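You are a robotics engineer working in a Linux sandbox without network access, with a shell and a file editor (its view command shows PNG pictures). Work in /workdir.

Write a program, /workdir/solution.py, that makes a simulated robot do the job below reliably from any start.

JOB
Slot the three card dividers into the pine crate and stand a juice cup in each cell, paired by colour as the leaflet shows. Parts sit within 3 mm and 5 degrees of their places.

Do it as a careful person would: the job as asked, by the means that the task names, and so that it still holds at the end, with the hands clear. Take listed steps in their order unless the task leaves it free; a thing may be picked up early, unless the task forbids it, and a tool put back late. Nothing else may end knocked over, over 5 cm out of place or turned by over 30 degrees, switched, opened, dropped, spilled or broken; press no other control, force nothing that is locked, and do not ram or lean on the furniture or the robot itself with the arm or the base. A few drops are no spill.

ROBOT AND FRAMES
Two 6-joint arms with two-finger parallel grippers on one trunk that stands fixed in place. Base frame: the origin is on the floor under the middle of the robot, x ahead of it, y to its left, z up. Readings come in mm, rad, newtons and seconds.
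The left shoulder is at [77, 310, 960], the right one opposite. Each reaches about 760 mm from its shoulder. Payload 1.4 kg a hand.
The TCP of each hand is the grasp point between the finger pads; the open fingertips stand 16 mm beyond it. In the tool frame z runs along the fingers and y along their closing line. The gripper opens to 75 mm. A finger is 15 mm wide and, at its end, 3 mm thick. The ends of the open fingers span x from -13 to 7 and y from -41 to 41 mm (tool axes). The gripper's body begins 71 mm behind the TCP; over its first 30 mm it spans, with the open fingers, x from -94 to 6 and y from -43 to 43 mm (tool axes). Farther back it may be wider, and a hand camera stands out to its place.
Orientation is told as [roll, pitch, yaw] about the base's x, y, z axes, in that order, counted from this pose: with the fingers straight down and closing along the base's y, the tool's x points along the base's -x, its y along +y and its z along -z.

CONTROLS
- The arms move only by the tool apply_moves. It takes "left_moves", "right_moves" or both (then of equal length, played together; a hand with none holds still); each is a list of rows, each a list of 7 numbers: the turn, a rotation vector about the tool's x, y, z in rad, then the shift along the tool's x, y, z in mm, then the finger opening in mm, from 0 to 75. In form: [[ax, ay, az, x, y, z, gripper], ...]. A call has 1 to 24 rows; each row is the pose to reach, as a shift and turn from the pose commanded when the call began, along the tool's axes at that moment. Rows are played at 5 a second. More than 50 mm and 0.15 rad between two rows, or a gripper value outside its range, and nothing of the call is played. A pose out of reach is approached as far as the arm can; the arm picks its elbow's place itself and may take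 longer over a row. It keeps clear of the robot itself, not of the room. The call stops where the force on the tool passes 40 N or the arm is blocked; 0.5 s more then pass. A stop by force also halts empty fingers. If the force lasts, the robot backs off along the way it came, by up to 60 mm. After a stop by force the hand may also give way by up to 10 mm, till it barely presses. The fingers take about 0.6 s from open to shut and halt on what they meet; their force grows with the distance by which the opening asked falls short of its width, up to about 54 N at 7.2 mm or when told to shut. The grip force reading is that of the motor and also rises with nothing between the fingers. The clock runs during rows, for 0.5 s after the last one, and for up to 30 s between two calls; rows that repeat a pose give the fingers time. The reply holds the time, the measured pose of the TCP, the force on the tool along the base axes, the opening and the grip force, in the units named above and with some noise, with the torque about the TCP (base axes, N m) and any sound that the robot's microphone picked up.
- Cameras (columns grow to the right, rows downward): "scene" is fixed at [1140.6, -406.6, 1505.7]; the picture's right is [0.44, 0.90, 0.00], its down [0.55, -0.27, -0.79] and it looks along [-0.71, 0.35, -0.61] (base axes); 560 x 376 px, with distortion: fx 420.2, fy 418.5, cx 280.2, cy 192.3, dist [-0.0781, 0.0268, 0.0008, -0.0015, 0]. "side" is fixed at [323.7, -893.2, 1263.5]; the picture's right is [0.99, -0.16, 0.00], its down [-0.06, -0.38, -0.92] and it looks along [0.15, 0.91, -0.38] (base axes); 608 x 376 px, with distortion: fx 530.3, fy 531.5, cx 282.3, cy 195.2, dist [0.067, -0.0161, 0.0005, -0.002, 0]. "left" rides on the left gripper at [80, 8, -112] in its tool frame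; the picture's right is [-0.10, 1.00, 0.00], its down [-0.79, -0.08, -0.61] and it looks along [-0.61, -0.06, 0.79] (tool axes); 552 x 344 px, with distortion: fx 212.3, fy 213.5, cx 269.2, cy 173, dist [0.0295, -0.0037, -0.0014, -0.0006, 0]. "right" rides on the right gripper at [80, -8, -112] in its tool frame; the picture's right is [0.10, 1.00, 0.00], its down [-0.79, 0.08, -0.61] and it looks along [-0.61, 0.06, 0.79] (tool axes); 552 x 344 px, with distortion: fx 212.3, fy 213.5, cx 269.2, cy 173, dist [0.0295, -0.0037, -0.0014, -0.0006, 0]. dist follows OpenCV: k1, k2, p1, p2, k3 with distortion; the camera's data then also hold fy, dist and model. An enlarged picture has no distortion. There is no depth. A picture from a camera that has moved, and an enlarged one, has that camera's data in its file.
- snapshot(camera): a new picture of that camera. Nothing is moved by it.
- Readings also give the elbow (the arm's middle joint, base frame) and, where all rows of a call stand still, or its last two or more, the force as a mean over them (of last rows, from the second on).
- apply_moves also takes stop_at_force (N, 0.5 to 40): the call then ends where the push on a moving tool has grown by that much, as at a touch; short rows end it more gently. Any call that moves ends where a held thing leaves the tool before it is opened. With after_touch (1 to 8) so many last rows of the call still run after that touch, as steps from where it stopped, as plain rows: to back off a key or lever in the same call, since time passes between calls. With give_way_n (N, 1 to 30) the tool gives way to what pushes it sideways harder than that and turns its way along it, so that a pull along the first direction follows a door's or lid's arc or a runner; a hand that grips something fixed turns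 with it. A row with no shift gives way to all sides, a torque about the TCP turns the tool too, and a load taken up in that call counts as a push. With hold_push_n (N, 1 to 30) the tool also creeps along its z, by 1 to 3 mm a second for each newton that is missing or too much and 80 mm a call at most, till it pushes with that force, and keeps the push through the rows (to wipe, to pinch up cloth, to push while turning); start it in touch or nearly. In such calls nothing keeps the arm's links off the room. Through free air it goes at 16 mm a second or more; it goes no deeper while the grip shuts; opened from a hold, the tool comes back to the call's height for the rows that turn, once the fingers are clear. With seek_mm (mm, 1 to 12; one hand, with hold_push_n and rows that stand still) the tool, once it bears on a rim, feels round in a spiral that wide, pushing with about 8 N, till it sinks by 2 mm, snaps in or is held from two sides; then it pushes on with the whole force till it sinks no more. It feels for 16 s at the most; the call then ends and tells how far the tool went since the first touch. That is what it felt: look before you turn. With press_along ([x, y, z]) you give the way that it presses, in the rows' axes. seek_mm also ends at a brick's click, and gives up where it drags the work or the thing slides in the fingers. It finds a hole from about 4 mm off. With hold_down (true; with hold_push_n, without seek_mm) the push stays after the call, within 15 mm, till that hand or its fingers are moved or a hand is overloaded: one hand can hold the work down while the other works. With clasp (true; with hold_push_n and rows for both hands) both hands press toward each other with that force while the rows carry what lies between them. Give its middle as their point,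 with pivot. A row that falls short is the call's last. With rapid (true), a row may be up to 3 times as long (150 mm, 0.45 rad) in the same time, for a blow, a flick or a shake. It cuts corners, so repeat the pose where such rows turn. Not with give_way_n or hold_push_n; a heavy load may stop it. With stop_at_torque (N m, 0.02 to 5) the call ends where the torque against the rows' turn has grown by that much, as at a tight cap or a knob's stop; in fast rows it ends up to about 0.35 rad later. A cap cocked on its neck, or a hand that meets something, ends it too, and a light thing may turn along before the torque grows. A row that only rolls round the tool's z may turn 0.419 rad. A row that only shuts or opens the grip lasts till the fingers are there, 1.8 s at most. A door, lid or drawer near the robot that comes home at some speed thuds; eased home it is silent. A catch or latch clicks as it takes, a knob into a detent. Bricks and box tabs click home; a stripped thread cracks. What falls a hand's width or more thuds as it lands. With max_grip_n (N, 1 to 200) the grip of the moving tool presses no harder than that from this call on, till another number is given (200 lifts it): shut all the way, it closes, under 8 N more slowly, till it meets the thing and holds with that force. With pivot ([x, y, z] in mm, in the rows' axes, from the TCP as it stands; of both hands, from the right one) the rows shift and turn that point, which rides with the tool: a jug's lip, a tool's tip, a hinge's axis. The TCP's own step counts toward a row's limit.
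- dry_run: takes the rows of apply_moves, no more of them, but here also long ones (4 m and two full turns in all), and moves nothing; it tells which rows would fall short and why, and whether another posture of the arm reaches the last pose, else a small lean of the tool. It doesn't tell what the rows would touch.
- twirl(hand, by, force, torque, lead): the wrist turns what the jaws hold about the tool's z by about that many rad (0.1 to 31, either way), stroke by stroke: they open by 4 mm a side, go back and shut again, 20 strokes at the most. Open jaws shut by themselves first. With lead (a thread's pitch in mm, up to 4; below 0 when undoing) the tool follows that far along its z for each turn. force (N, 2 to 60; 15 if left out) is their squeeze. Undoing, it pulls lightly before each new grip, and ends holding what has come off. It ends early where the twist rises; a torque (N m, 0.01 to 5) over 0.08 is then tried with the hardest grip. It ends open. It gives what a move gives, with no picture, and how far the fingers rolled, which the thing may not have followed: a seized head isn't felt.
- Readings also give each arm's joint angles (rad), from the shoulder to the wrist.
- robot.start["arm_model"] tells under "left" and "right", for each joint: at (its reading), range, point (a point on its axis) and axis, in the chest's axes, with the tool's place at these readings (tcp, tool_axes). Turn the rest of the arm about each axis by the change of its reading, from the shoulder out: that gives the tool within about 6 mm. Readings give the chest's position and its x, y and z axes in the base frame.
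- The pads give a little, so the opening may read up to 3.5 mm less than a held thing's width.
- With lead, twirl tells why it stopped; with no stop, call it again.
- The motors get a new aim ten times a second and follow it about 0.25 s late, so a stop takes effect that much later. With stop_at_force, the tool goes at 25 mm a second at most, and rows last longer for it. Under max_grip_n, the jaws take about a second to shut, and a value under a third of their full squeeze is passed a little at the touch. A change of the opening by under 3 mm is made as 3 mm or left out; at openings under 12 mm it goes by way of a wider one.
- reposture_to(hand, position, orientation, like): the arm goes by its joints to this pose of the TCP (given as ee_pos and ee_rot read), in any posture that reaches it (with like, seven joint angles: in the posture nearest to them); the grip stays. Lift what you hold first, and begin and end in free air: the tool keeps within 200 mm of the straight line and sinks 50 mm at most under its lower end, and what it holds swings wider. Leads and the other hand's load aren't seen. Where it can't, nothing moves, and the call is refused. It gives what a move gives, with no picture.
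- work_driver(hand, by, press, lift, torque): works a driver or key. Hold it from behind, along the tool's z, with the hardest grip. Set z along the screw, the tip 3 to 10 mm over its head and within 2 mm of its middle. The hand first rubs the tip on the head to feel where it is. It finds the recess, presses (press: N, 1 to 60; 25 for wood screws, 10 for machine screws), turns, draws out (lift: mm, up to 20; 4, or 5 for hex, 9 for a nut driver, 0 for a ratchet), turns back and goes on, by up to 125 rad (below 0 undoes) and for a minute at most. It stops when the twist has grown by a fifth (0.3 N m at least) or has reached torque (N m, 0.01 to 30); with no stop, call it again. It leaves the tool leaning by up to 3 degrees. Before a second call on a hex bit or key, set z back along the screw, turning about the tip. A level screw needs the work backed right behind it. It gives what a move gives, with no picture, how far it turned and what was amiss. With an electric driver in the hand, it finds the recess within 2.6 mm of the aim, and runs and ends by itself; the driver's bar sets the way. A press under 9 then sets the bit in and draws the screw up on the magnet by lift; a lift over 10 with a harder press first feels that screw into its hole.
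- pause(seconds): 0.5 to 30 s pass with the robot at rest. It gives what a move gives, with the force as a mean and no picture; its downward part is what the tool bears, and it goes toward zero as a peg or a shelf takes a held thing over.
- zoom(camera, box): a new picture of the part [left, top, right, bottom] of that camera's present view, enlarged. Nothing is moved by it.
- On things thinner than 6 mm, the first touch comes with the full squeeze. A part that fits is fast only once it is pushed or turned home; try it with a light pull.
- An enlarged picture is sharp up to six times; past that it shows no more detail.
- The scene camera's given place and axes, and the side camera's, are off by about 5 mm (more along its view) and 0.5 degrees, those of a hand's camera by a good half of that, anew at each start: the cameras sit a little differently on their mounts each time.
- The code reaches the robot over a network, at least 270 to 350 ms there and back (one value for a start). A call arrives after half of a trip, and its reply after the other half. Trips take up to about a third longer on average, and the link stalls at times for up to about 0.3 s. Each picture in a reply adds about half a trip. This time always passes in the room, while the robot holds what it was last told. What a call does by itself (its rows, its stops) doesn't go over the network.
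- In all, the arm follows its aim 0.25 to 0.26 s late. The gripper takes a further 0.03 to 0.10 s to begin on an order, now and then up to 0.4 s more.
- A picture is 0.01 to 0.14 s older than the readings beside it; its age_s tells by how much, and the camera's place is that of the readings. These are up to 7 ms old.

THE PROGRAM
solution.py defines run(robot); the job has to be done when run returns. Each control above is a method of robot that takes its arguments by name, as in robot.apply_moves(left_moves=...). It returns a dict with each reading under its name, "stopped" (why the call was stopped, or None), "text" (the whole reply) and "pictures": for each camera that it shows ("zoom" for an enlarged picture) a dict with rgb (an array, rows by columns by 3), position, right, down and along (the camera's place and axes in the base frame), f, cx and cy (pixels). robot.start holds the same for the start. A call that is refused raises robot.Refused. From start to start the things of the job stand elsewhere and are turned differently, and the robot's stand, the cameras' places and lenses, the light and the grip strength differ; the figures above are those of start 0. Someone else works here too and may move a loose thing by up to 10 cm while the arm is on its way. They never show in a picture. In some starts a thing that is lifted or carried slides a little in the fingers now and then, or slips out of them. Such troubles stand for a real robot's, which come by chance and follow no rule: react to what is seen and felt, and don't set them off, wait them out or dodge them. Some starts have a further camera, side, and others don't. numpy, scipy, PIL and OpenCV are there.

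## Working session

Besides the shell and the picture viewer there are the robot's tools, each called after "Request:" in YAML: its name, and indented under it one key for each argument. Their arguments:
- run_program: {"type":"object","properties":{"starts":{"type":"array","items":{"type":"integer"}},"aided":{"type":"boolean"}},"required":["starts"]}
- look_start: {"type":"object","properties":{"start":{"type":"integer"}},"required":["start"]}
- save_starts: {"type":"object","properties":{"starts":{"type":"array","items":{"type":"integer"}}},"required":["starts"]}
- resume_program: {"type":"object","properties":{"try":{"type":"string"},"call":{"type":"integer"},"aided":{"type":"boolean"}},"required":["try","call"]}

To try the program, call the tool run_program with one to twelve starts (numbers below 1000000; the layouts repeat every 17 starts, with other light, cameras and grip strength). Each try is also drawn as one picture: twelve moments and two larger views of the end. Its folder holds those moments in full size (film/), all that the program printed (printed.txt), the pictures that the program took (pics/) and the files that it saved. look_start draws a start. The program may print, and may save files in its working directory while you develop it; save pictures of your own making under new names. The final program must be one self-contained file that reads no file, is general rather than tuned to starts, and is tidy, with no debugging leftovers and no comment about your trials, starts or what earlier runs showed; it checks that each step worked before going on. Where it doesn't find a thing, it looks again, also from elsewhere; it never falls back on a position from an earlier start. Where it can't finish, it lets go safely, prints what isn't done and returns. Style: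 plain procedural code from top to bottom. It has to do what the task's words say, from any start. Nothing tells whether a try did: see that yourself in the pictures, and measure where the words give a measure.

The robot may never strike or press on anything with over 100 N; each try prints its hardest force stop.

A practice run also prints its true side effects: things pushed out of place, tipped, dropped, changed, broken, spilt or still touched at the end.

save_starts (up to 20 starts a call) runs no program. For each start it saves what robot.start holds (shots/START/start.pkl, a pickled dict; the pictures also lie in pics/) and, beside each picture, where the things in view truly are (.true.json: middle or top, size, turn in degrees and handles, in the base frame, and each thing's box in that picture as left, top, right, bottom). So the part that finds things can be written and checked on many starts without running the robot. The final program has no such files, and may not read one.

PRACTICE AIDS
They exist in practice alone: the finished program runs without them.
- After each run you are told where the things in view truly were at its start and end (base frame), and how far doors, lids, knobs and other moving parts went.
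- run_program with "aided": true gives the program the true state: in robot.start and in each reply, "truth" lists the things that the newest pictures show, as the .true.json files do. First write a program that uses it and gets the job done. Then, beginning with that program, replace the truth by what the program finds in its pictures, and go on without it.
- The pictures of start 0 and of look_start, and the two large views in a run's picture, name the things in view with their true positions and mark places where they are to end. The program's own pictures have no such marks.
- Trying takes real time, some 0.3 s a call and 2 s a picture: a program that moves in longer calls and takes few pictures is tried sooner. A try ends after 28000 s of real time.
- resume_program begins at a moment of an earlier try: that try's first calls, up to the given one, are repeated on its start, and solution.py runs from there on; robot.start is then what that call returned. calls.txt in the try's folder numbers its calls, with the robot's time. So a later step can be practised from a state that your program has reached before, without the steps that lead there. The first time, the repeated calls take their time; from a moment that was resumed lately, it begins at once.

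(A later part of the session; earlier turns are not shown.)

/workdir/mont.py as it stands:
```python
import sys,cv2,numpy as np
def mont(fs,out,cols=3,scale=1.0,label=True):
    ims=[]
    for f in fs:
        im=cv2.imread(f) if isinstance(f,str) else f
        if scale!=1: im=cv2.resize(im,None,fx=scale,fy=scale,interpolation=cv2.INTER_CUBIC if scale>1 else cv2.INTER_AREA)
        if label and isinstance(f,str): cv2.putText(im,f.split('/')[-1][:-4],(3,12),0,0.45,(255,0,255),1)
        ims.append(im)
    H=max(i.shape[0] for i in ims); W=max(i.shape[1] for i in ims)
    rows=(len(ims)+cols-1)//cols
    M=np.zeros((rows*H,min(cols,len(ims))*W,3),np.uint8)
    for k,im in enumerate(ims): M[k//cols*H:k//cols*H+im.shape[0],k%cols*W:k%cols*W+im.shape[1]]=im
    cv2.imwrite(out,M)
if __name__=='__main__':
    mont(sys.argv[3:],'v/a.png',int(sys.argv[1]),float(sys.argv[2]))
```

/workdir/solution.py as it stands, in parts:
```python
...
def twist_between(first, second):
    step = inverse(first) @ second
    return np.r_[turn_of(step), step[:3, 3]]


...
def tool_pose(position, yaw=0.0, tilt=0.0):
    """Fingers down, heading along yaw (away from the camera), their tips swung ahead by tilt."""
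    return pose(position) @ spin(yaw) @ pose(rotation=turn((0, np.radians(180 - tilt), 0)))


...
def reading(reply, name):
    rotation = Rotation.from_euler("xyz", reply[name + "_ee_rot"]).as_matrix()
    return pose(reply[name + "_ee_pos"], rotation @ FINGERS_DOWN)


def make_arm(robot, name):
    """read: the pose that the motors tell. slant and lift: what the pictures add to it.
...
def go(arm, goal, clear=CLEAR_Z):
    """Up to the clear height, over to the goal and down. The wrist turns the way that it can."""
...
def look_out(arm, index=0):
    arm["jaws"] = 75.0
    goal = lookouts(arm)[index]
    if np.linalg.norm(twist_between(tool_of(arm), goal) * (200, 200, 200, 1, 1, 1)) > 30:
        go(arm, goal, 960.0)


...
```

Request:
run_program:
  starts: [0,4]
  aided: true

```text
start 0: the program ran to its end; ended at 339 s after 171 calls; force stops 0; side effects: none; picture: runs/007_start0/film.png
truly, at the start (base frame, mm): pine cup crate middle [556.0, 158.0, 766.0], turned -100.0 degrees; long divider middle [521.0, 455.0, 777.0], turned -70.0 degrees; short divider middle [408.0, 414.0, 777.0], turned -70.0 degrees; short divider middle [464.0, 435.0, 777.0], turned -70.0 degrees; juice cup middle [543.0, -272.0, 790.0], turned -90.0 degrees; juice cup middle [458.0, -184.0, 790.0], turned -90.0 degrees; juice cup middle [629.0, -272.0, 790.0], turned -90.0 degrees; juice cup middle [544.0, -184.0, 790.0], turned -90.0 degrees; juice cup middle [457.0, -272.0, 790.0], turned -90.0 degrees; juice cup middle [630.0, -184.0, 790.0], turned -90.0 degrees; divider board middle [464.0, 435.0, 751.0], turned -70.0 degrees
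truly, at the end (base frame, mm): pine cup crate middle [348.0, 2.0, 766.0], turned -90.0 degrees; long divider middle [348.0, 3.0, 777.0], turned -90.0 degrees; short divider middle [349.0, 37.0, 777.0], turned 0.0 degrees; short divider middle [347.0, -32.0, 777.0], turned 0.0 degrees; juice cup middle [543.0, -272.0, 790.0], turned -90.0 degrees; juice cup middle [458.0, -184.0, 790.0], turned -90.0 degrees; juice cup middle [629.0, -272.0, 790.0], turned -90.0 degrees; juice cup middle [544.0, -184.0, 790.0], turned -90.0 degrees; juice cup middle [457.0, -272.0, 790.0], turned -90.0 degrees; juice cup middle [630.0, -184.0, 790.0], turned -90.0 degrees; cup board middle [544.0, -228.0, 743.0], turned -90.0 degrees; divider board middle [471.0, 437.0, 751.0], turned -71.0 degrees

start 4: the program ran to its end; ended at 349 s after 195 calls; force stops 0; side effects: none; picture: runs/007_start4/film.png
truly, at the start (base frame, mm): pine cup crate middle [526.0, -94.0, 766.0], turned -93.0 degrees; long divider middle [653.0, 186.0, 777.0], turned -103.0 degrees; short divider middle [536.0, 213.0, 777.0], turned -103.0 degrees; short divider middle [594.0, 199.0, 777.0], turned -103.0 degrees; juice cup middle [416.0, -473.0, 790.0], turned -107.0 degrees; juice cup middle [360.0, -363.0, 790.0], turned -107.0 degrees; juice cup middle [498.0, -498.0, 790.0], turned -107.0 degrees; juice cup middle [442.0, -389.0, 790.0], turned -107.0 degrees; juice cup middle [334.0, -447.0, 790.0], turned -107.0 degrees; juice cup middle [525.0, -414.0, 790.0], turned -107.0 degrees; cup board middle [429.0, -431.0, 743.0], turned -107.0 degrees; divider board middle [594.0, 199.0, 751.0], turned -103.0 degrees
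truly, at the end (base frame, mm): pine cup crate middle [350.0, 6.0, 766.0], turned -91.0 degrees; long divider middle [351.0, 6.0, 777.0], turned 89.0 degrees; short divider middle [352.0, 40.0, 777.0], turned -1.0 degrees; short divider middle [351.0, -28.0, 777.0], turned -1.0 degrees; juice cup middle [416.0, -473.0, 790.0], turned -107.0 degrees; juice cup middle [360.0, -363.0, 790.0], turned -107.0 degrees; juice cup middle [498.0, -498.0, 790.0], turned -107.0 degrees; juice cup middle [442.0, -389.0, 790.0], turned -107.0 degrees; juice cup middle [334.0, -447.0, 790.0], turned -107.0 degrees; juice cup middle [525.0, -414.0, 790.0], turned -107.0 degrees; divider board middle [583.0, 223.0, 751.0], turned -102.0 degrees; cup board middle [429.0, -431.0, 743.0], turned -107.0 degrees
```

```bash
cd /workdir && cut -c1-170 runs/007_start0/log.txt | head -120; tail -1 runs/007_start0/log.txt
```

```text
find c4 crate
      f1 c6 m0.64 col0.30 n330 d[-1.  -1.5 -0.1][-0.8 -4.3 -8. ]
    sight left crate OK (557,155,740 y-100.1) tool(265,290,1055 h0 t17) slant[ 1.3 -1.2 -0. ] lift4.6
find c6 dividers' board
      f2 c8 m0.60 col0.29 n259 d[ 0.1 -0.1 -0.7][0.7 2.  0.1]
    sight left dividers' board OK (467,433,740 y-70.6) tool(265,290,1055 h0 t17) slant[ 1.3 -1.1 -0. ] lift5.0
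  cups t(556,-269)1.67 t(466,-181)1.62 y(644,-271)1.48 y(548,-181)1.46 o(468,-270)1.70 o(638,-179)1.57 of 6
slide c10 left crate grip(-72,-71,50 h0 t15) (340,0,740 y-90.0)
      f3 c13 m0.58 col0.25 n355 d[-0.2 -1.   0.3][1.5 0.2 2.9]
    sight left crate OK (558,156,740 y-99.8) tool(497,240,864 h-100 t14) slant[ 2.3 -1.3  0. ] lift3.0
    home c14 True miss[-0.2 -0.2 -0.2  1.4 -0.9  0.8] reach60
      f4 c15 m0.60 col0.23 n407 d[0.  0.  0.1][-1.4  0.1 -0.1]
    sight left crate OK (558,157,740 y-99.7) tool(501,238,825 h-100 t15) slant[ 2.3 -1.3 -0. ] lift3.1
    home c19 True miss[ 0.3  0.2  0.  -0.2 -1.1 -0.2] reach60
    home c21 True miss[ 0.1  0.1  0.   0.1  0.2 -0.1] reach67
  jaws left 0.0 -> 6.9 c22 grip 22.6 F[-6.  0.  0.]
  jaws left 32.0 -> 31.8 c25 grip 0.1 F[-0.4 -0.6  0. ]
      f5 c27 m0.60 col0.25 n338 d[ 0.3 -0.5 -0.3][0.5 3.4 1.3]
    sight left crate OK (349,3,740 y-90.9) tool(272,73,856 h-91 t14) slant[ 2.5 -0.7 -0. ] lift2.8
slide done True
take_card c27 [0] t=82
      f6 c30 m0.52 col0.14 n381 d[0.2 0.7 0.7][-2.9 -0.   2.7]
    sight left dividers' board OK (467,434,740 y-69.9) tool(522,453,875 h-70 t16) slant[ 1.8 -0.6  0. ] lift-0.0
    home c34 True miss[ 0.3 -0.1  0.1 -0.5 -1.4 -0.9] reach18
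      f7 c35 m0.51 col0.12 n430 d[-0.   0.2 -0.1][0.6 0.5 1. ]
    sight left dividers' board OK (468,434,740 y-70.0) tool(524,456,834 h-70 t15) slant[ 1.5 -0.6 -0. ] lift-1.0
    home c40 True miss[ 0.  -0.1  0.2  0.  -0.2  0.1] reach17
    home c41 True miss[-0.1 -0.1 -0.4 -0.3 -0.2  1.8] reach25
  jaws left 0.0 -> 2.6 c42 grip 22.4 F[0.8 0.7 0.3]
insert_card c45 [0] t=158
      f8 c49 m0.60 col0.20 n364 d[-0.7 -0.   0.2][-1.7  0.5 -1.8]
    sight left crate OK (351,4,740 y-90.6) tool(346,5,880 h-92 t14) slant[ 2.  -1.1 -0. ] lift0.7
      f9 c50 m0.59 col0.11 n233 d[0.2 0.6 1. ][-5.5 -2.3  0.9]
    sight right crate OK (348,7,740 y-89.6) tool(263,-183,987 h65 t23) slant[-0.4  0.5  0. ] lift1.4
      f10 c50 m0.44 col0.00 n161 d[ 0.8  0.4 -0.5][2.1 2.  0.5]
  gauge (1.2,-2.8,83.3 r[ 0.9  0.9 -1. ]) grip(11.9,2.2,55.0 r[   0.3 -164.7    1.1]) F[0.5 0.2 0.3] op2.6
    home c56 True miss[-0.3 -0.1  0.2 -0.4  0.5  1.1] reach97
      f11 c57 m0.59 col0.20 n388 d[-0.  -0.1 -0. ][ 0.4 -0.4  0.4]
    sight left crate OK (351,4,740 y-90.7) tool(349,8,852 h-90 t15) slant[ 2.1 -1.  -0. ] lift0.4
      f12 c58 m0.59 col0.13 n302 d[ 0. -0. -0.][-0.1  0.1  0.1]
    sight right crate OK (348,7,740 y-89.7) tool(263,-183,987 h65 t23) slant[-0.4  0.4  0. ] lift1.3
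      f13 c58 m0.63 col0.00 n179 d[-0.8 -0.7  0.1][-1.2 -0.  -1.5]
  gauge (-2.0,-0.4,53.9 r[-0.9 -0.5  0.2]) grip(13.4,2.2,56.2 r[   0.  -165.5    0. ]) F[ 1.6 -1.3  0.6] op2.6
    home c64 True miss[ 0.4  0.3  0.1  1.6 -0.8  0.7] reach96
      f14 c65 m0.58 col0.20 n397 d[ 0.   0.1 -0.2][ 0.1 -0.8 -0.2]
    sight left crate OK (350,4,740 y-90.8) tool(349,4,854 h-90 t15) slant[ 2.  -1.1  0. ] lift0.6
      f15 c66 m0.60 col0.13 n298 d[-0. -0. -0.][-0. -0. -0.]
    sight right crate OK (348,7,740 y-89.7) tool(263,-183,987 h65 t23) slant[-0.4  0.4  0. ] lift1.3
      f16 c66 m0.67 col0.00 n177 d[ 0.   0.1 -0. ][-0.3 -0.   0. ]
  gauge (0.6,1.7,56.3 r[ 0.4 -0.2  0.3]) grip(13.7,2.2,56.1 r[   0.1 -165.4    0. ]) F[-1.1  1.2  0.9] op2.6
    home c72 True miss[-0.1 -0.1 -0.4 -0.3  0.4 -0.9] reach96
      f17 c73 m0.59 col0.20 n395 d[ 0.1 -0.1  0.1][0.7 0.4 0.7]
    sight left crate OK (350,3,740 y-90.7) tool(347,5,851 h-91 t14) slant[ 2.1 -0.9 -0. ] lift-0.1
      f18 c74 m0.60 col0.13 n306 d[ 0. -0. -0.][0.  0.1 0. ]
    sight right crate OK (348,7,740 y-89.7) tool(263,-183,987 h65 t23) slant[-0.4  0.4 -0. ] lift1.2
      f19 c74 m0.64 col0.00 n176 d[-0.  0.  0.][0.  0.  0.1]
  gauge (-0.6,-0.5,53.2 r[ 0.1  0.2 -0.5]) grip(13.7,2.2,56.0 r[   0.1 -165.4    0. ]) F[ 2.7 -2.8 -0.7] op2.6
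      f20 c76 m0.58 col0.20 n400 d[-0.1  0.   0.1][-1.2  0.4 -1.2]
    sight left crate OK (351,4,740 y-90.6) tool(349,4,844 h-91 t15) slant[ 2.1 -1.   0. ] lift1.1
      f21 c77 m0.59 col0.12 n320 d[ 0.  0. -0.][-0.1  0.  -0. ]
    sight right crate OK (348,8,740 y-89.7) tool(263,-183,987 h65 t23) slant[-0.4  0.4 -0. ] lift1.3
      f22 c77 m0.67 col0.00 n175 d[ 0. -0. -0.][-0.1 -0.  -0.1]
  gauge (1.2,1.1,46.0 r[ 0.5 -0.3 -0.1]) grip(13.8,2.2,56.1 r[   0.1 -165.4    0.1]) F[ 0.4 -0.1  0.8] op2.6
      f23 c79 m0.56 col0.20 n402 d[-0.1 -0.1  0.1][-0.1  0.1  0.2]
    sight left crate OK (351,5,740 y-90.5) tool(348,5,822 h-90 t15) slant[ 2.3 -1.1 -0. ] lift0.9
      f24 c80 m0.61 col0.13 n325 d[-0. -0.  0.][ 0. -0. -0.]
    sight right crate OK (348,8,740 y-89.7) tool(263,-183,987 h65 t23) slant[-0.4  0.4 -0. ] lift1.3
      f25 c80 m0.63 col0.00 n157 d[ 0.1 -0.2  0. ][ 0.4 -0.  -0.2]
  gauge (0.6,0.1,24.2 r[ 0.5 -0.1 -0. ]) grip(13.5,2.2,56.4 r[   0.1 -165.6    0.2]) F[-2.9  1.   0.2] op2.6
      f26 c82 m0.56 col0.20 n389 d[-0.2 -0.1  0. ][ 0.3 -0.2 -0. ]
    sight left crate OK (351,5,740 y-90.4) tool(349,5,808 h-90 t14) slant[ 2.5 -1.1 -0. ] lift0.9
      f27 c83 m0.63 col0.12 n333 d[-0.  0.  0.][-0.1 -0.1  0.1]
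    sight right crate OK (348,8,740 y-89.7) tool(263,-183,987 h65 t23) slant[-0.4  0.4  0. ] lift1.3
      f28 c83 m0.55 col0.00 n145 d[ 0.1 -0.1 -0. ][ 0.2 -0.  -0.2]
  gauge (0.1,0.2,9.4 r[0.3 0.2 0.1]) grip(13.3,2.2,56.6 r[   0.1 -165.6    0.2]) F[-1.4  1.8  0.8] op2.6
  jaws left 24.0 -> 23.5 c84 grip 0.1 F[-0.5 -1.2  1.3]
      f29 c86 m0.57 col0.20 n387 d[ 0.4  0.  -0.1][-0.   0.7  1.3]
    sight left crate OK (351,5,740 y-90.5) tool(350,5,847 h-90 t14) slant[ 2.2 -0.9 -0. ] lift-0.4
      f30 c87 m0.62 col0.14 n346 d[ 0. -0.  0.][-0.  0.  0.]
    sight right crate OK (348,8,740 y-89.6) tool(263,-183,987 h65 t23) slant[-0.4  0.4 -0. ] lift1.2
      f31 c87 m0.52 col0.00 n158 d[-0.1 -0.3 -0. ][ 0.2 -0.1 -1.2]
  inspect (0.2,-0.1,5.8 r[-0.1 -0.3 -0. ])
take_card c87 [1] t=308
      f32 c90 m0.51 col0.11 n224 d[-0.2  0.1 -0.1][ 0.1  2.3 -3.8]
    sight left dividers' board OK (470,434,740 y-70.1) tool(452,469,882 h-70 t15) slant[ 2.1 -1.1 -0. ] lift3.3
    home c91 True miss[-0.3  0.1 -0.   0.1 -0.5 -0.3] reach69
      f33 c92 m0.49 col0.22 n210 d[-0.4  0.3 -0.4][ 1.3 -0.3  0.9]
    sight left dividers' board OK (471,433,740 y-70.5) tool(458,470,834 h-70 t16) slant[ 1.8 -1.4 -0. ] lift2.2
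    home c95 True miss[ 0.1  0.1 -0.  -0.4 -0.5 -0.4] reach67
    home c97 True miss[-0.1 -0.3 -0.2  0.1 -0.4 -0.3] reach75
  jaws left 0.0 -> 2.4 c98 grip 23.4 F[0.8 0.5 0.5]
insert_card c99 [1] t=353
      f34 c103 m0.50 col0.30 n529 d[ 0.2 -0.3 -0.1][-2.2 -1.2  1.2]
    sight left crate OK (349,7,740 y-90.6) tool(310,-28,891 h-0 t14) slant[ 1.8 -1.1  0. ] lift0.8
      f35 c104 m0.62 col0.15 n327 d[-0. -0. -0.][ 0.2 -0.  -0.1]
    sight right crate OK (348,8,740 y-89.7) tool(263,-183,987 h65 t23) slant[-0.4  0.4  0. ] lift1.2
      f36 c104 m0.59 col0.00 n128 d[-0.4  0.1 -0.2][-1.9  1.5  0.7]
  gauge (33.5,-2.9,96.7 r[-0.3  0.7 90. ]) grip(-21.7,1.5,61.2 r[   0.2 -165.    -0.5]) F[-0.2  0.5  0.7] op2.4
    home c110 True miss[ 0.2  0.1 -0.1  0.  -0.2 -0.6] reach88
      f37 c111 m0.50 col0.30 n570 d[ 0.2 -0.  -0. ][-0.4  0.4  0.2]
    sight left crate OK (349,8,740 y-90.6) tool(313,-28,866 h-0 t15) slant[ 1.6 -0.9 -0. ] lift0.8
      f38 c112 m0.60 col0.12 n336 d[ 0.  0. -0.][-0.   0.1  0.1]
    sight right crate OK (348,8,740 y-89.7) tool(263,-183,987 h65 t23) slant[-0.4  0.5 -0. ] lift1.3
      f39 c112 m0.59 col0.00 n134 d[-0.1 -0.1  0. ][ 0.1 -0.  -0.1]
  gauge (34.5,0.3,72.4 r[ 0.2  0.2 90. ]) grip(-21.7,1.5,61.2 r[   0.2 -165.2   -0.6]) F[ 0.7 -2.1  0.2] op2.4
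      f40 c114 m0.50 col0.30 n526 d[-0.1 -0.   0.1][ 0.   0.1 -0.8]
    sight left crate OK (350,8,740 y-90.6) tool(312,-27,853 h-0 t15) slant[ 1.8 -1.   0. ] lift1.5
      f41 c115 m0.58 col0.13 n328 d[0. 0. 0.][ 0. -0.  0.]
    sight right crate OK (348,7,740 y-89.7) tool(263,-183,987 h65 t23) slant[-0.4  0.5  0. ] lift1.3
      f42 c115 m0.61 col0.00 n128 d[-0.   0.1 -0. ][ 0.1 -0.1 -0.2]
  gauge (32.8,-0.9,58.9 r[ 0.2  0.2 90. ]) grip(-21.7,1.4,61.4 r[   0.2 -165.1   -0.7]) F[-0.2 -0.2  1.3] op2.4
      f43 c117 m0.51 col0.30 n512 d[-0.3  0.  -0. ][-0.2 -0.8  0.1]
    sight left crate OK (349,8,740 y-90.6) tool(313,-29,836 h-0 t15) slant[ 1.9 -1.2 -0. ] lift1.3
      f44 c118 m0.57 col0.12 n314 d[-0.  0.  0.][-0.1  0.1 -0.2]
    sight right crate OK (348,7,740 y-89.7) tool(263,-183,987 h65 t23) slant[-0.4  0.5 -0. ] lift1.6
      f45 c118 m0.60 col0.00 n111 d[0.  0.4 0.1][-0.5  0.1  0.4]
  gauge (35.0,0.6,42.8 r[ 0.   0.1 90.1]) grip(-21.3,1.5,60.9 r[   0.2 -164.7   -0.7]) F[-0.3 -0.2  1.7] op2.4
      f46 c120 m0.50 col0.30 n493 d[-0.1  0.  -0. ][ 0.3 -0.4  0.1]
    sight left crate OK (349,8,740 y-90.6) tool(312,-28,819 h-0 t15) slant[ 2.  -1.2  0. ] lift1.1
      f47 c121 m0.59 col0.12 n313 d[0. 0. 0.][-0.2  0.  -0.1]
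end t=705 calls 171 fits 77
```

View /workdir/runs/007_start4/film.png

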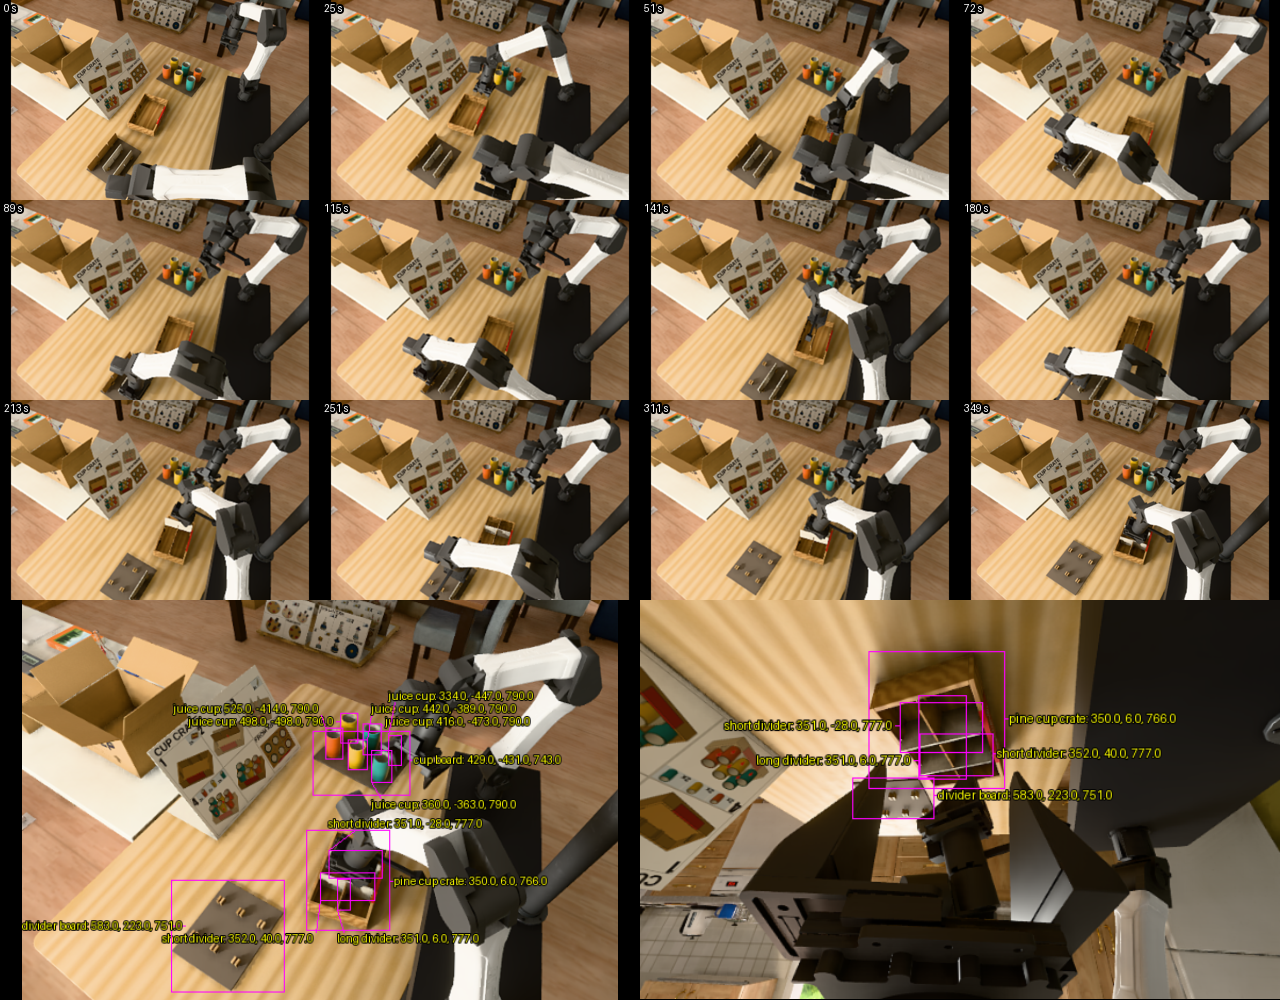

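```bash
cd /workdir && python3 - <<'E'
import cv2,numpy as np
from mont import mont
R='runs/007_start0/'
ims=[cv2.imread(R+f'f{k:03d}.jpg') for k in (10,13,39)]
ims.append(np.hstack([cv2.imread(R+f'f{k:03d}.jpg') for k in (7,33)]))
mont(ims,'v/a.png',1,1.3)
E
head -30 runs/007_start0/calls.txt | cut -c1-150; grep -c . runs/007_start4/log.txt; grep -E "inspect|slide|FAILED|!!|end" runs/007_start4/log.txt; grep -o " m0\.[0-9]*" runs/007_start4/log.txt | sort | uniq -c | tr '\n' ' '
```

```text
1 2.6 s apply_moves
2 4.0 s apply_moves
3 7.2 s apply_moves
4 8.7 s apply_moves
5 9.0 s snapshot
6 10.8 s zoom
7 12.1 s snapshot
8 14.1 s zoom
9 15.3 s snapshot
10 16.4 s zoom
11 23.4 s apply_moves
12 25.1 s apply_moves
13 25.4 s zoom
14 28.4 s apply_moves
15 28.7 s zoom
16 30.8 s apply_moves
17 32.0 s apply_moves
18 33.3 s apply_moves
19 34.5 s apply_moves
20 37.0 s apply_moves
21 38.3 s apply_moves
22 41.4 s apply_moves
23 47.0 s apply_moves
24 49.7 s apply_moves
25 51.5 s apply_moves
26 54.5 s apply_moves
27 54.9 s zoom
28 61.2 s apply_moves
29 62.7 s apply_moves
30 63.1 s zoom
217
slide c10 right crate grip(72,-71,50 h-180 t15) (340,0,740 y-90.0)
slide done True
slide c32 left dividers' board grip(0,-60,60 h-180 t15) (478,271,740 y-103.1)
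slide done True
  inspect (0.5,0.3,6.5 r[0.2 0.  0.1])
  inspect (34.9,0.4,6.8 r[-0.3 -0.4 89.9])
slide c134 left dividers' board grip(0,-60,60 h0 t15) (583,209,740 y-103.1)
slide done True
  inspect (-34.5,0.8,6.5 r[ 0.1 -0.4 89.4])
end t=702 calls 195 fits 83
      1  m0.52       3  m0.53       6  m0.54       5  m0.55       3  m0.56       3  m0.57       2  m0.58       4  m0.59       3  m0.60       1  m0.61       2  m0.62       5  m0.63       7  m0.64      10  m0.65       7  m0.66       4  m0.67       1  m0.68       5  m0.70       4  m0.71       2  m0.72       2  m0.73       2  m0.75       1  m0.77 
```

View /workdir/v/a.png

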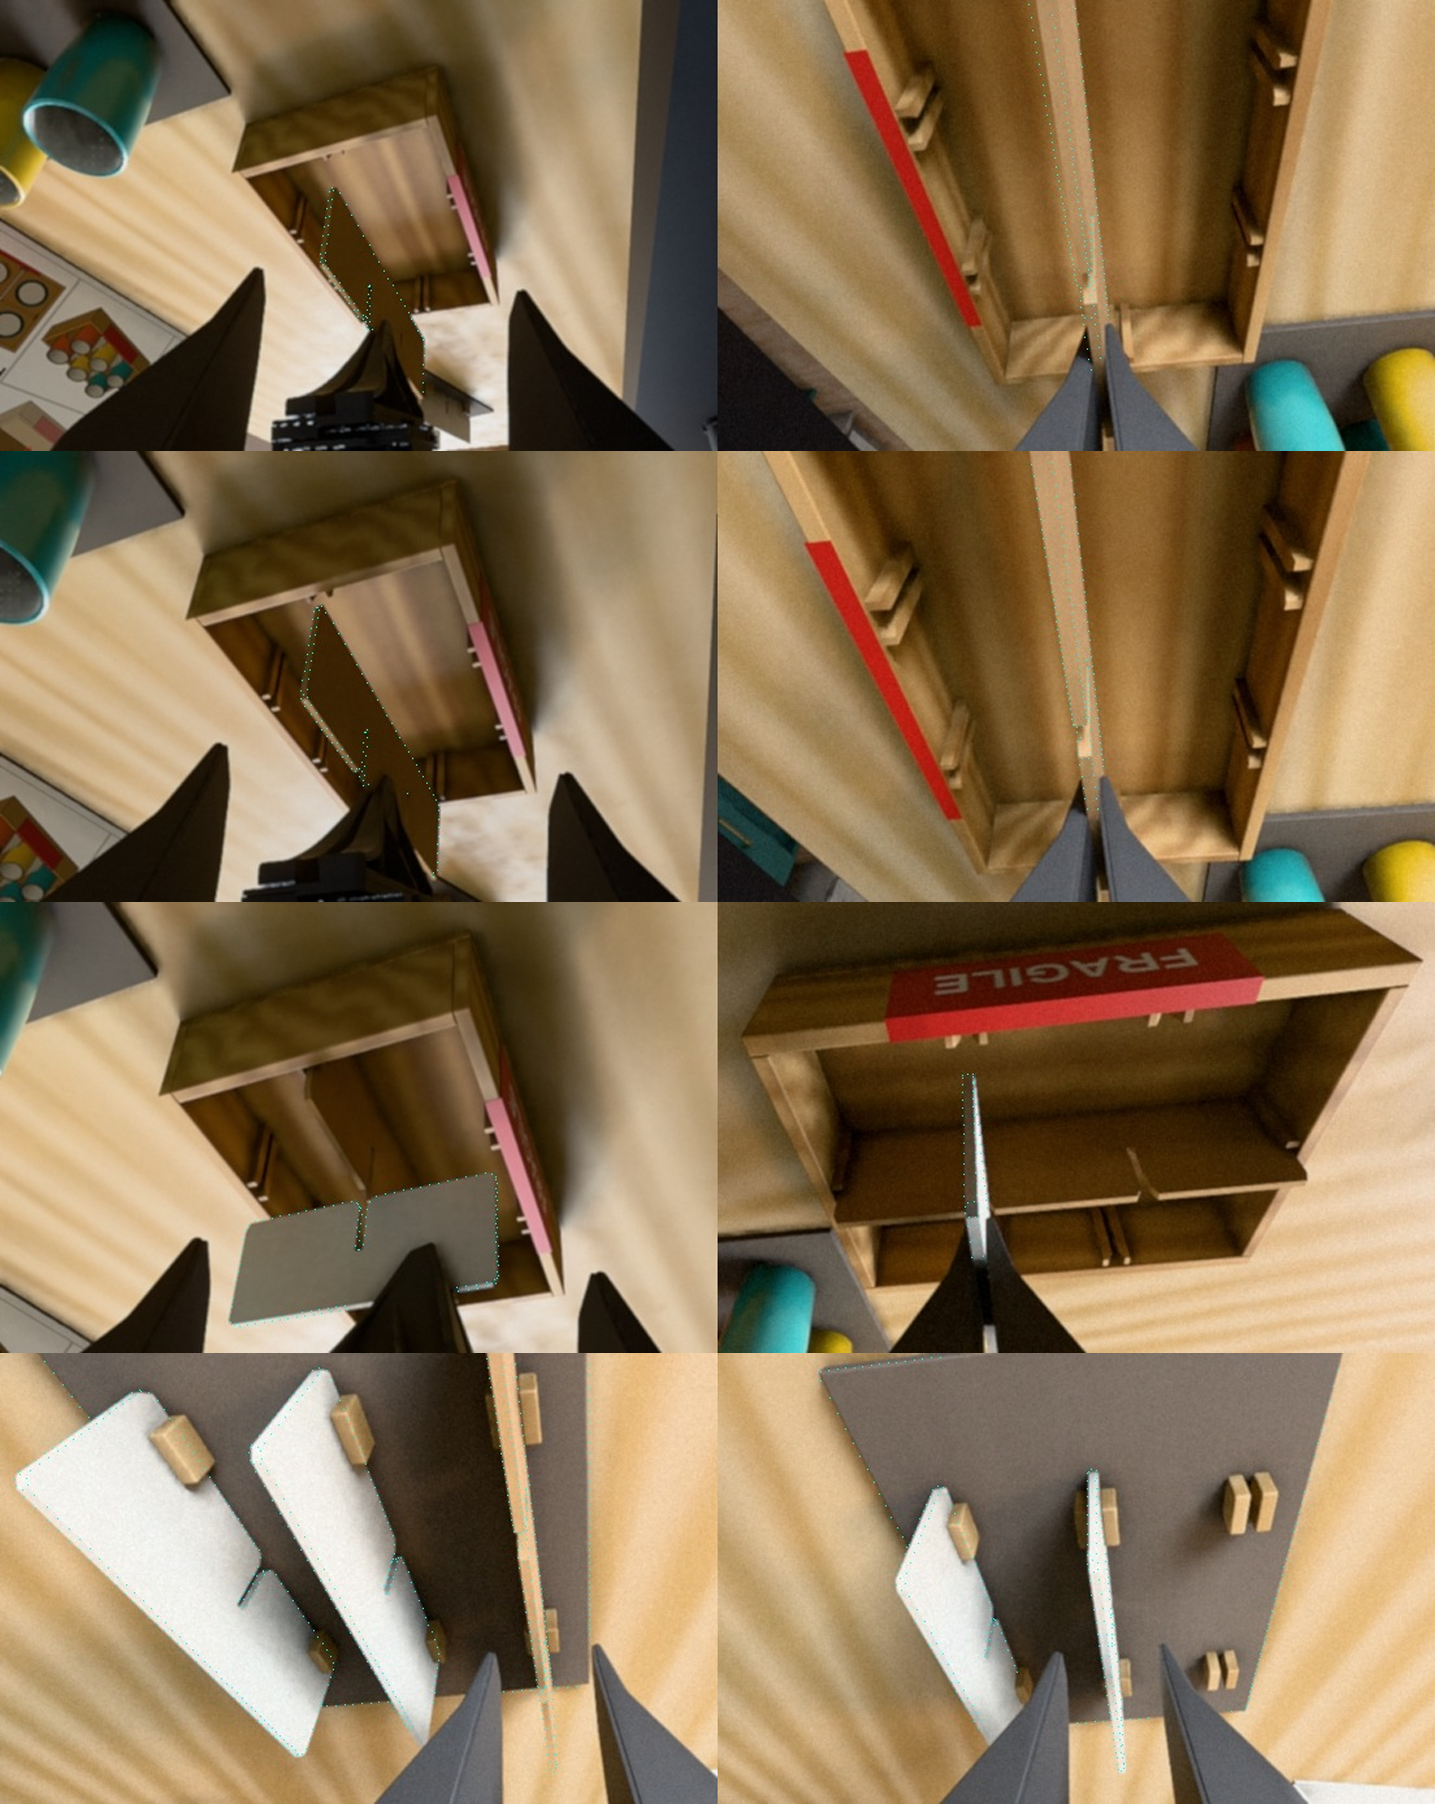

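```bash
cd /workdir && cat > dev/e5.py <<'E'

def run(robot):
    np.set_printoptions(suppress=True, precision=1, linewidth=200)
    f=open('log.txt','w')
    L=make_arm(robot,'left'); look_out(L); goal=tool_pose((320,20,900),-90,15); go(L,goal)
    def show(tag,r):
        L['read']=reading(r,'left'); d=twist_between(goal,L['read'])
        print(tag,round(r['time'],1),goal[:3,:3]@np.degrees(d[:3]),goal[:3,:3]@d[3:],np.round(np.degrees(r['left_joint angles']),2).tolist(),file=f)
    def step(v,n=1,tag=None):
        rows=[[0,0,0,*map(float,goal[:3,:3].T@np.array(v,float)),75.]]*n
        show(tag or f'step{v}x{n}',robot.apply_moves(left_moves=rows))
    for k in range(3): show('pause',robot.pause(seconds=1))
    for k in range(3): step((0,0,0))
    for v in [(1,0,0)]*3+[(-1,0,0)]*4+[(0,0,-2)]*3+[(0,2,0)]*2+[(0,-2,0)]*2:
        step(v,2)
    show('pause',robot.pause(seconds=2))
    step((0,0,-10),3); show('pause',robot.pause(seconds=1)); show('pause',robot.pause(seconds=2))
    step((0,0,-10),3); show('pause',robot.pause(seconds=1)); show('pause',robot.pause(seconds=2))
    step((0,0,0),10); step((0,0,0),10); show('pause',robot.pause(seconds=10))
E
cat dev/p[1-9]_*.py dev/e5.py > solution.py
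```

```text
(no output)
```

Request:
run_program:
  starts: [0]
  aided: true

```text
start 0: the program ran to its end; ended at 69 s after 34 calls; force stops 0; side effects: none; picture: runs/008_start0/film.png
truly, at the start (base frame, mm): pine cup crate middle [556.0, 158.0, 766.0], turned -100.0 degrees; long divider middle [521.0, 455.0, 777.0], turned -70.0 degrees; short divider middle [408.0, 414.0, 777.0], turned -70.0 degrees; short divider middle [464.0, 435.0, 777.0], turned -70.0 degrees; juice cup middle [543.0, -272.0, 790.0], turned -90.0 degrees; juice cup middle [458.0, -184.0, 790.0], turned -90.0 degrees; juice cup middle [629.0, -272.0, 790.0], turned -90.0 degrees; juice cup middle [544.0, -184.0, 790.0], turned -90.0 degrees; juice cup middle [457.0, -272.0, 790.0], turned -90.0 degrees; juice cup middle [630.0, -184.0, 790.0], turned -90.0 degrees; divider board middle [464.0, 435.0, 751.0], turned -70.0 degrees
truly, at the end (base frame, mm): pine cup crate middle [556.0, 158.0, 766.0], turned -100.0 degrees; long divider middle [521.0, 455.0, 777.0], turned -70.0 degrees; short divider middle [408.0, 414.0, 777.0], turned -70.0 degrees; short divider middle [464.0, 435.0, 777.0], turned -70.0 degrees; juice cup middle [543.0, -272.0, 790.0], turned -90.0 degrees; juice cup middle [458.0, -184.0, 790.0], turned -90.0 degrees; juice cup middle [629.0, -272.0, 790.0], turned -90.0 degrees; juice cup middle [544.0, -184.0, 790.0], turned -90.0 degrees; juice cup middle [457.0, -272.0, 790.0], turned -90.0 degrees; juice cup middle [630.0, -184.0, 790.0], turned -90.0 degrees; cup board middle [544.0, -228.0, 743.0], turned -90.0 degrees
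```

```bash
cd /workdir && cat runs/008_start0/log.txt
```

```text
pause 12.5 [ 0.3  0.2 -0.2] [-0.6  0.8 -1.8] [46.98, 22.92, 0.0, 94.6, 51.68, 79.93, -42.11]
pause 14.3 [ 0.3  0.2 -0.2] [-0.6  0.8 -1.8] [46.98, 22.92, 0.0, 94.6, 51.68, 79.93, -42.11]
pause 16.2 [ 0.3  0.2 -0.2] [-0.6  0.8 -1.8] [46.98, 22.92, 0.0, 94.6, 51.68, 79.93, -42.11]
step(0, 0, 0)x1 17.3 [ 0.3  0.2 -0.2] [-0.6  0.8 -1.8] [46.98, 22.92, 0.0, 94.6, 51.68, 79.93, -42.11]
step(0, 0, 0)x1 18.3 [ 0.3  0.2 -0.2] [-0.6  0.8 -1.8] [46.98, 22.92, 0.0, 94.6, 51.68, 79.93, -42.11]
step(0, 0, 0)x1 19.3 [ 0.3  0.2 -0.2] [-0.6  0.8 -1.8] [46.98, 22.92, 0.0, 94.6, 51.68, 79.93, -42.11]
step(1, 0, 0)x2 20.6 [ 0.2  0.1 -0.2] [ 0.3  0.4 -1.4] [46.98, 22.98, 0.0, 94.48, 51.68, 79.93, -42.23]
step(1, 0, 0)x2 21.8 [ 0.1 -0.1 -0.2] [ 1.9  0.2 -0.7] [46.93, 22.98, 0.0, 94.19, 51.68, 79.93, -42.28]
step(1, 0, 0)x2 23.1 [-0.  -0.1 -0.3] [ 2.6  0.4 -0.5] [46.81, 22.98, 0.0, 94.19, 51.68, 79.81, -42.51]
step(-1, 0, 0)x2 24.3 [-0.  -0.1 -0.3] [ 2.2 -0.  -0.4] [46.93, 22.98, 0.0, 94.19, 51.68, 79.81, -42.51]
step(-1, 0, 0)x2 25.6 [-0.  -0.2 -0.5] [ 1.2 -0.5 -0. ] [46.98, 22.98, 0.0, 94.19, 51.68, 79.93, -42.4]
step(-1, 0, 0)x2 26.9 [-0.  -0.2 -0.5] [ 0.8 -0.8 -0. ] [47.1, 22.98, 0.0, 94.19, 51.68, 79.93, -42.4]
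step(-1, 0, 0)x2 28.1 [ 0.1 -0.  -0.6] [-0.5 -0.4 -0.8] [47.21, 22.92, 0.0, 94.48, 51.68, 79.93, -42.4]
step(0, 0, -2)x2 29.3 [ 0.4  0.3 -0.6] [-2.4  1.7 -3.9] [47.21, 22.92, 0.0, 95.11, 51.51, 79.93, -42.4]
step(0, 0, -2)x2 30.6 [ 0.3  0.2 -0.6] [-1.5  0.9 -4. ] [47.21, 22.92, 0.0, 95.11, 51.28, 79.93, -42.4]
step(0, 0, -2)x2 31.9 [ 0.3  0.1 -0.6] [-1.8  1.  -6.2] [47.21, 22.98, 0.0, 95.68, 50.71, 79.93, -42.4]
step(0, 2, 0)x2 33.1 [ 0.4  0.3 -0.5] [-2.1  2.8 -7.3] [46.98, 22.92, 0.0, 96.03, 50.59, 79.93, -42.4]
step(0, 2, 0)x2 34.3 [ 0.5  0.3 -0.3] [-1.9  4.4 -7.7] [46.93, 22.8, 0.0, 96.2, 50.48, 79.81, -42.51]
step(0, -2, 0)x2 35.6 [ 0.5  0.3 -0.4] [-2.6  3.8 -8.3] [46.98, 22.8, 0.0, 96.31, 50.48, 79.81, -42.4]
step(0, -2, 0)x2 36.8 [ 0.2  0.1 -0.5] [-1.9  1.6 -6.8] [47.21, 22.92, 0.0, 95.91, 50.48, 79.93, -42.4]
pause 39.6 [ 0.2  0.1 -0.5] [-1.9  1.6 -6.8] [47.21, 22.92, 0.0, 95.91, 50.48, 79.93, -42.4]
step(0, 0, -10)x3 41.1 [ 0.1 -0.1 -0.6] [ -1.7   0.8 -14.9] [47.21, 23.32, 0.0, 97.17, 48.47, 79.93, -42.4]
pause 42.9 [ 0.1 -0.1 -0.6] [ -1.7   0.8 -14.9] [47.21, 23.32, 0.0, 97.17, 48.41, 79.93, -42.4]
pause 45.8 [ 0.1 -0.1 -0.6] [ -1.7   0.8 -14.9] [47.21, 23.32, 0.0, 97.17, 48.41, 79.93, -42.4]
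step(0, 0, -10)x3 47.2 [ 0.1 -0.1 -0.6] [ -1.4   0.1 -25.5] [47.21, 24.12, 0.0, 98.49, 46.41, 79.93, -42.4]
pause 49.1 [ 0.1 -0.1 -0.6] [ -1.4   0.  -25.5] [47.21, 24.12, 0.0, 98.49, 46.41, 79.93, -42.4]
pause 51.9 [ 0.1 -0.1 -0.6] [ -1.4   0.  -25.5] [47.21, 24.12, 0.0, 98.49, 46.41, 79.93, -42.4]
step(0, 0, 0)x10 54.7 [ 0.1 -0.1 -0.6] [ -1.4   0.1 -25.5] [47.21, 24.12, 0.0, 98.49, 46.41, 79.93, -42.4]
step(0, 0, 0)x10 57.6 [ 0.1 -0.1 -0.6] [ -1.4   0.1 -25.5] [47.21, 24.12, 0.0, 98.49, 46.41, 79.93, -42.4]
pause 68.4 [ 0.1 -0.1 -0.6] [ -1.4   0.1 -25.5] [47.21, 24.12, 0.0, 98.49, 46.41, 79.93, -42.4]
```

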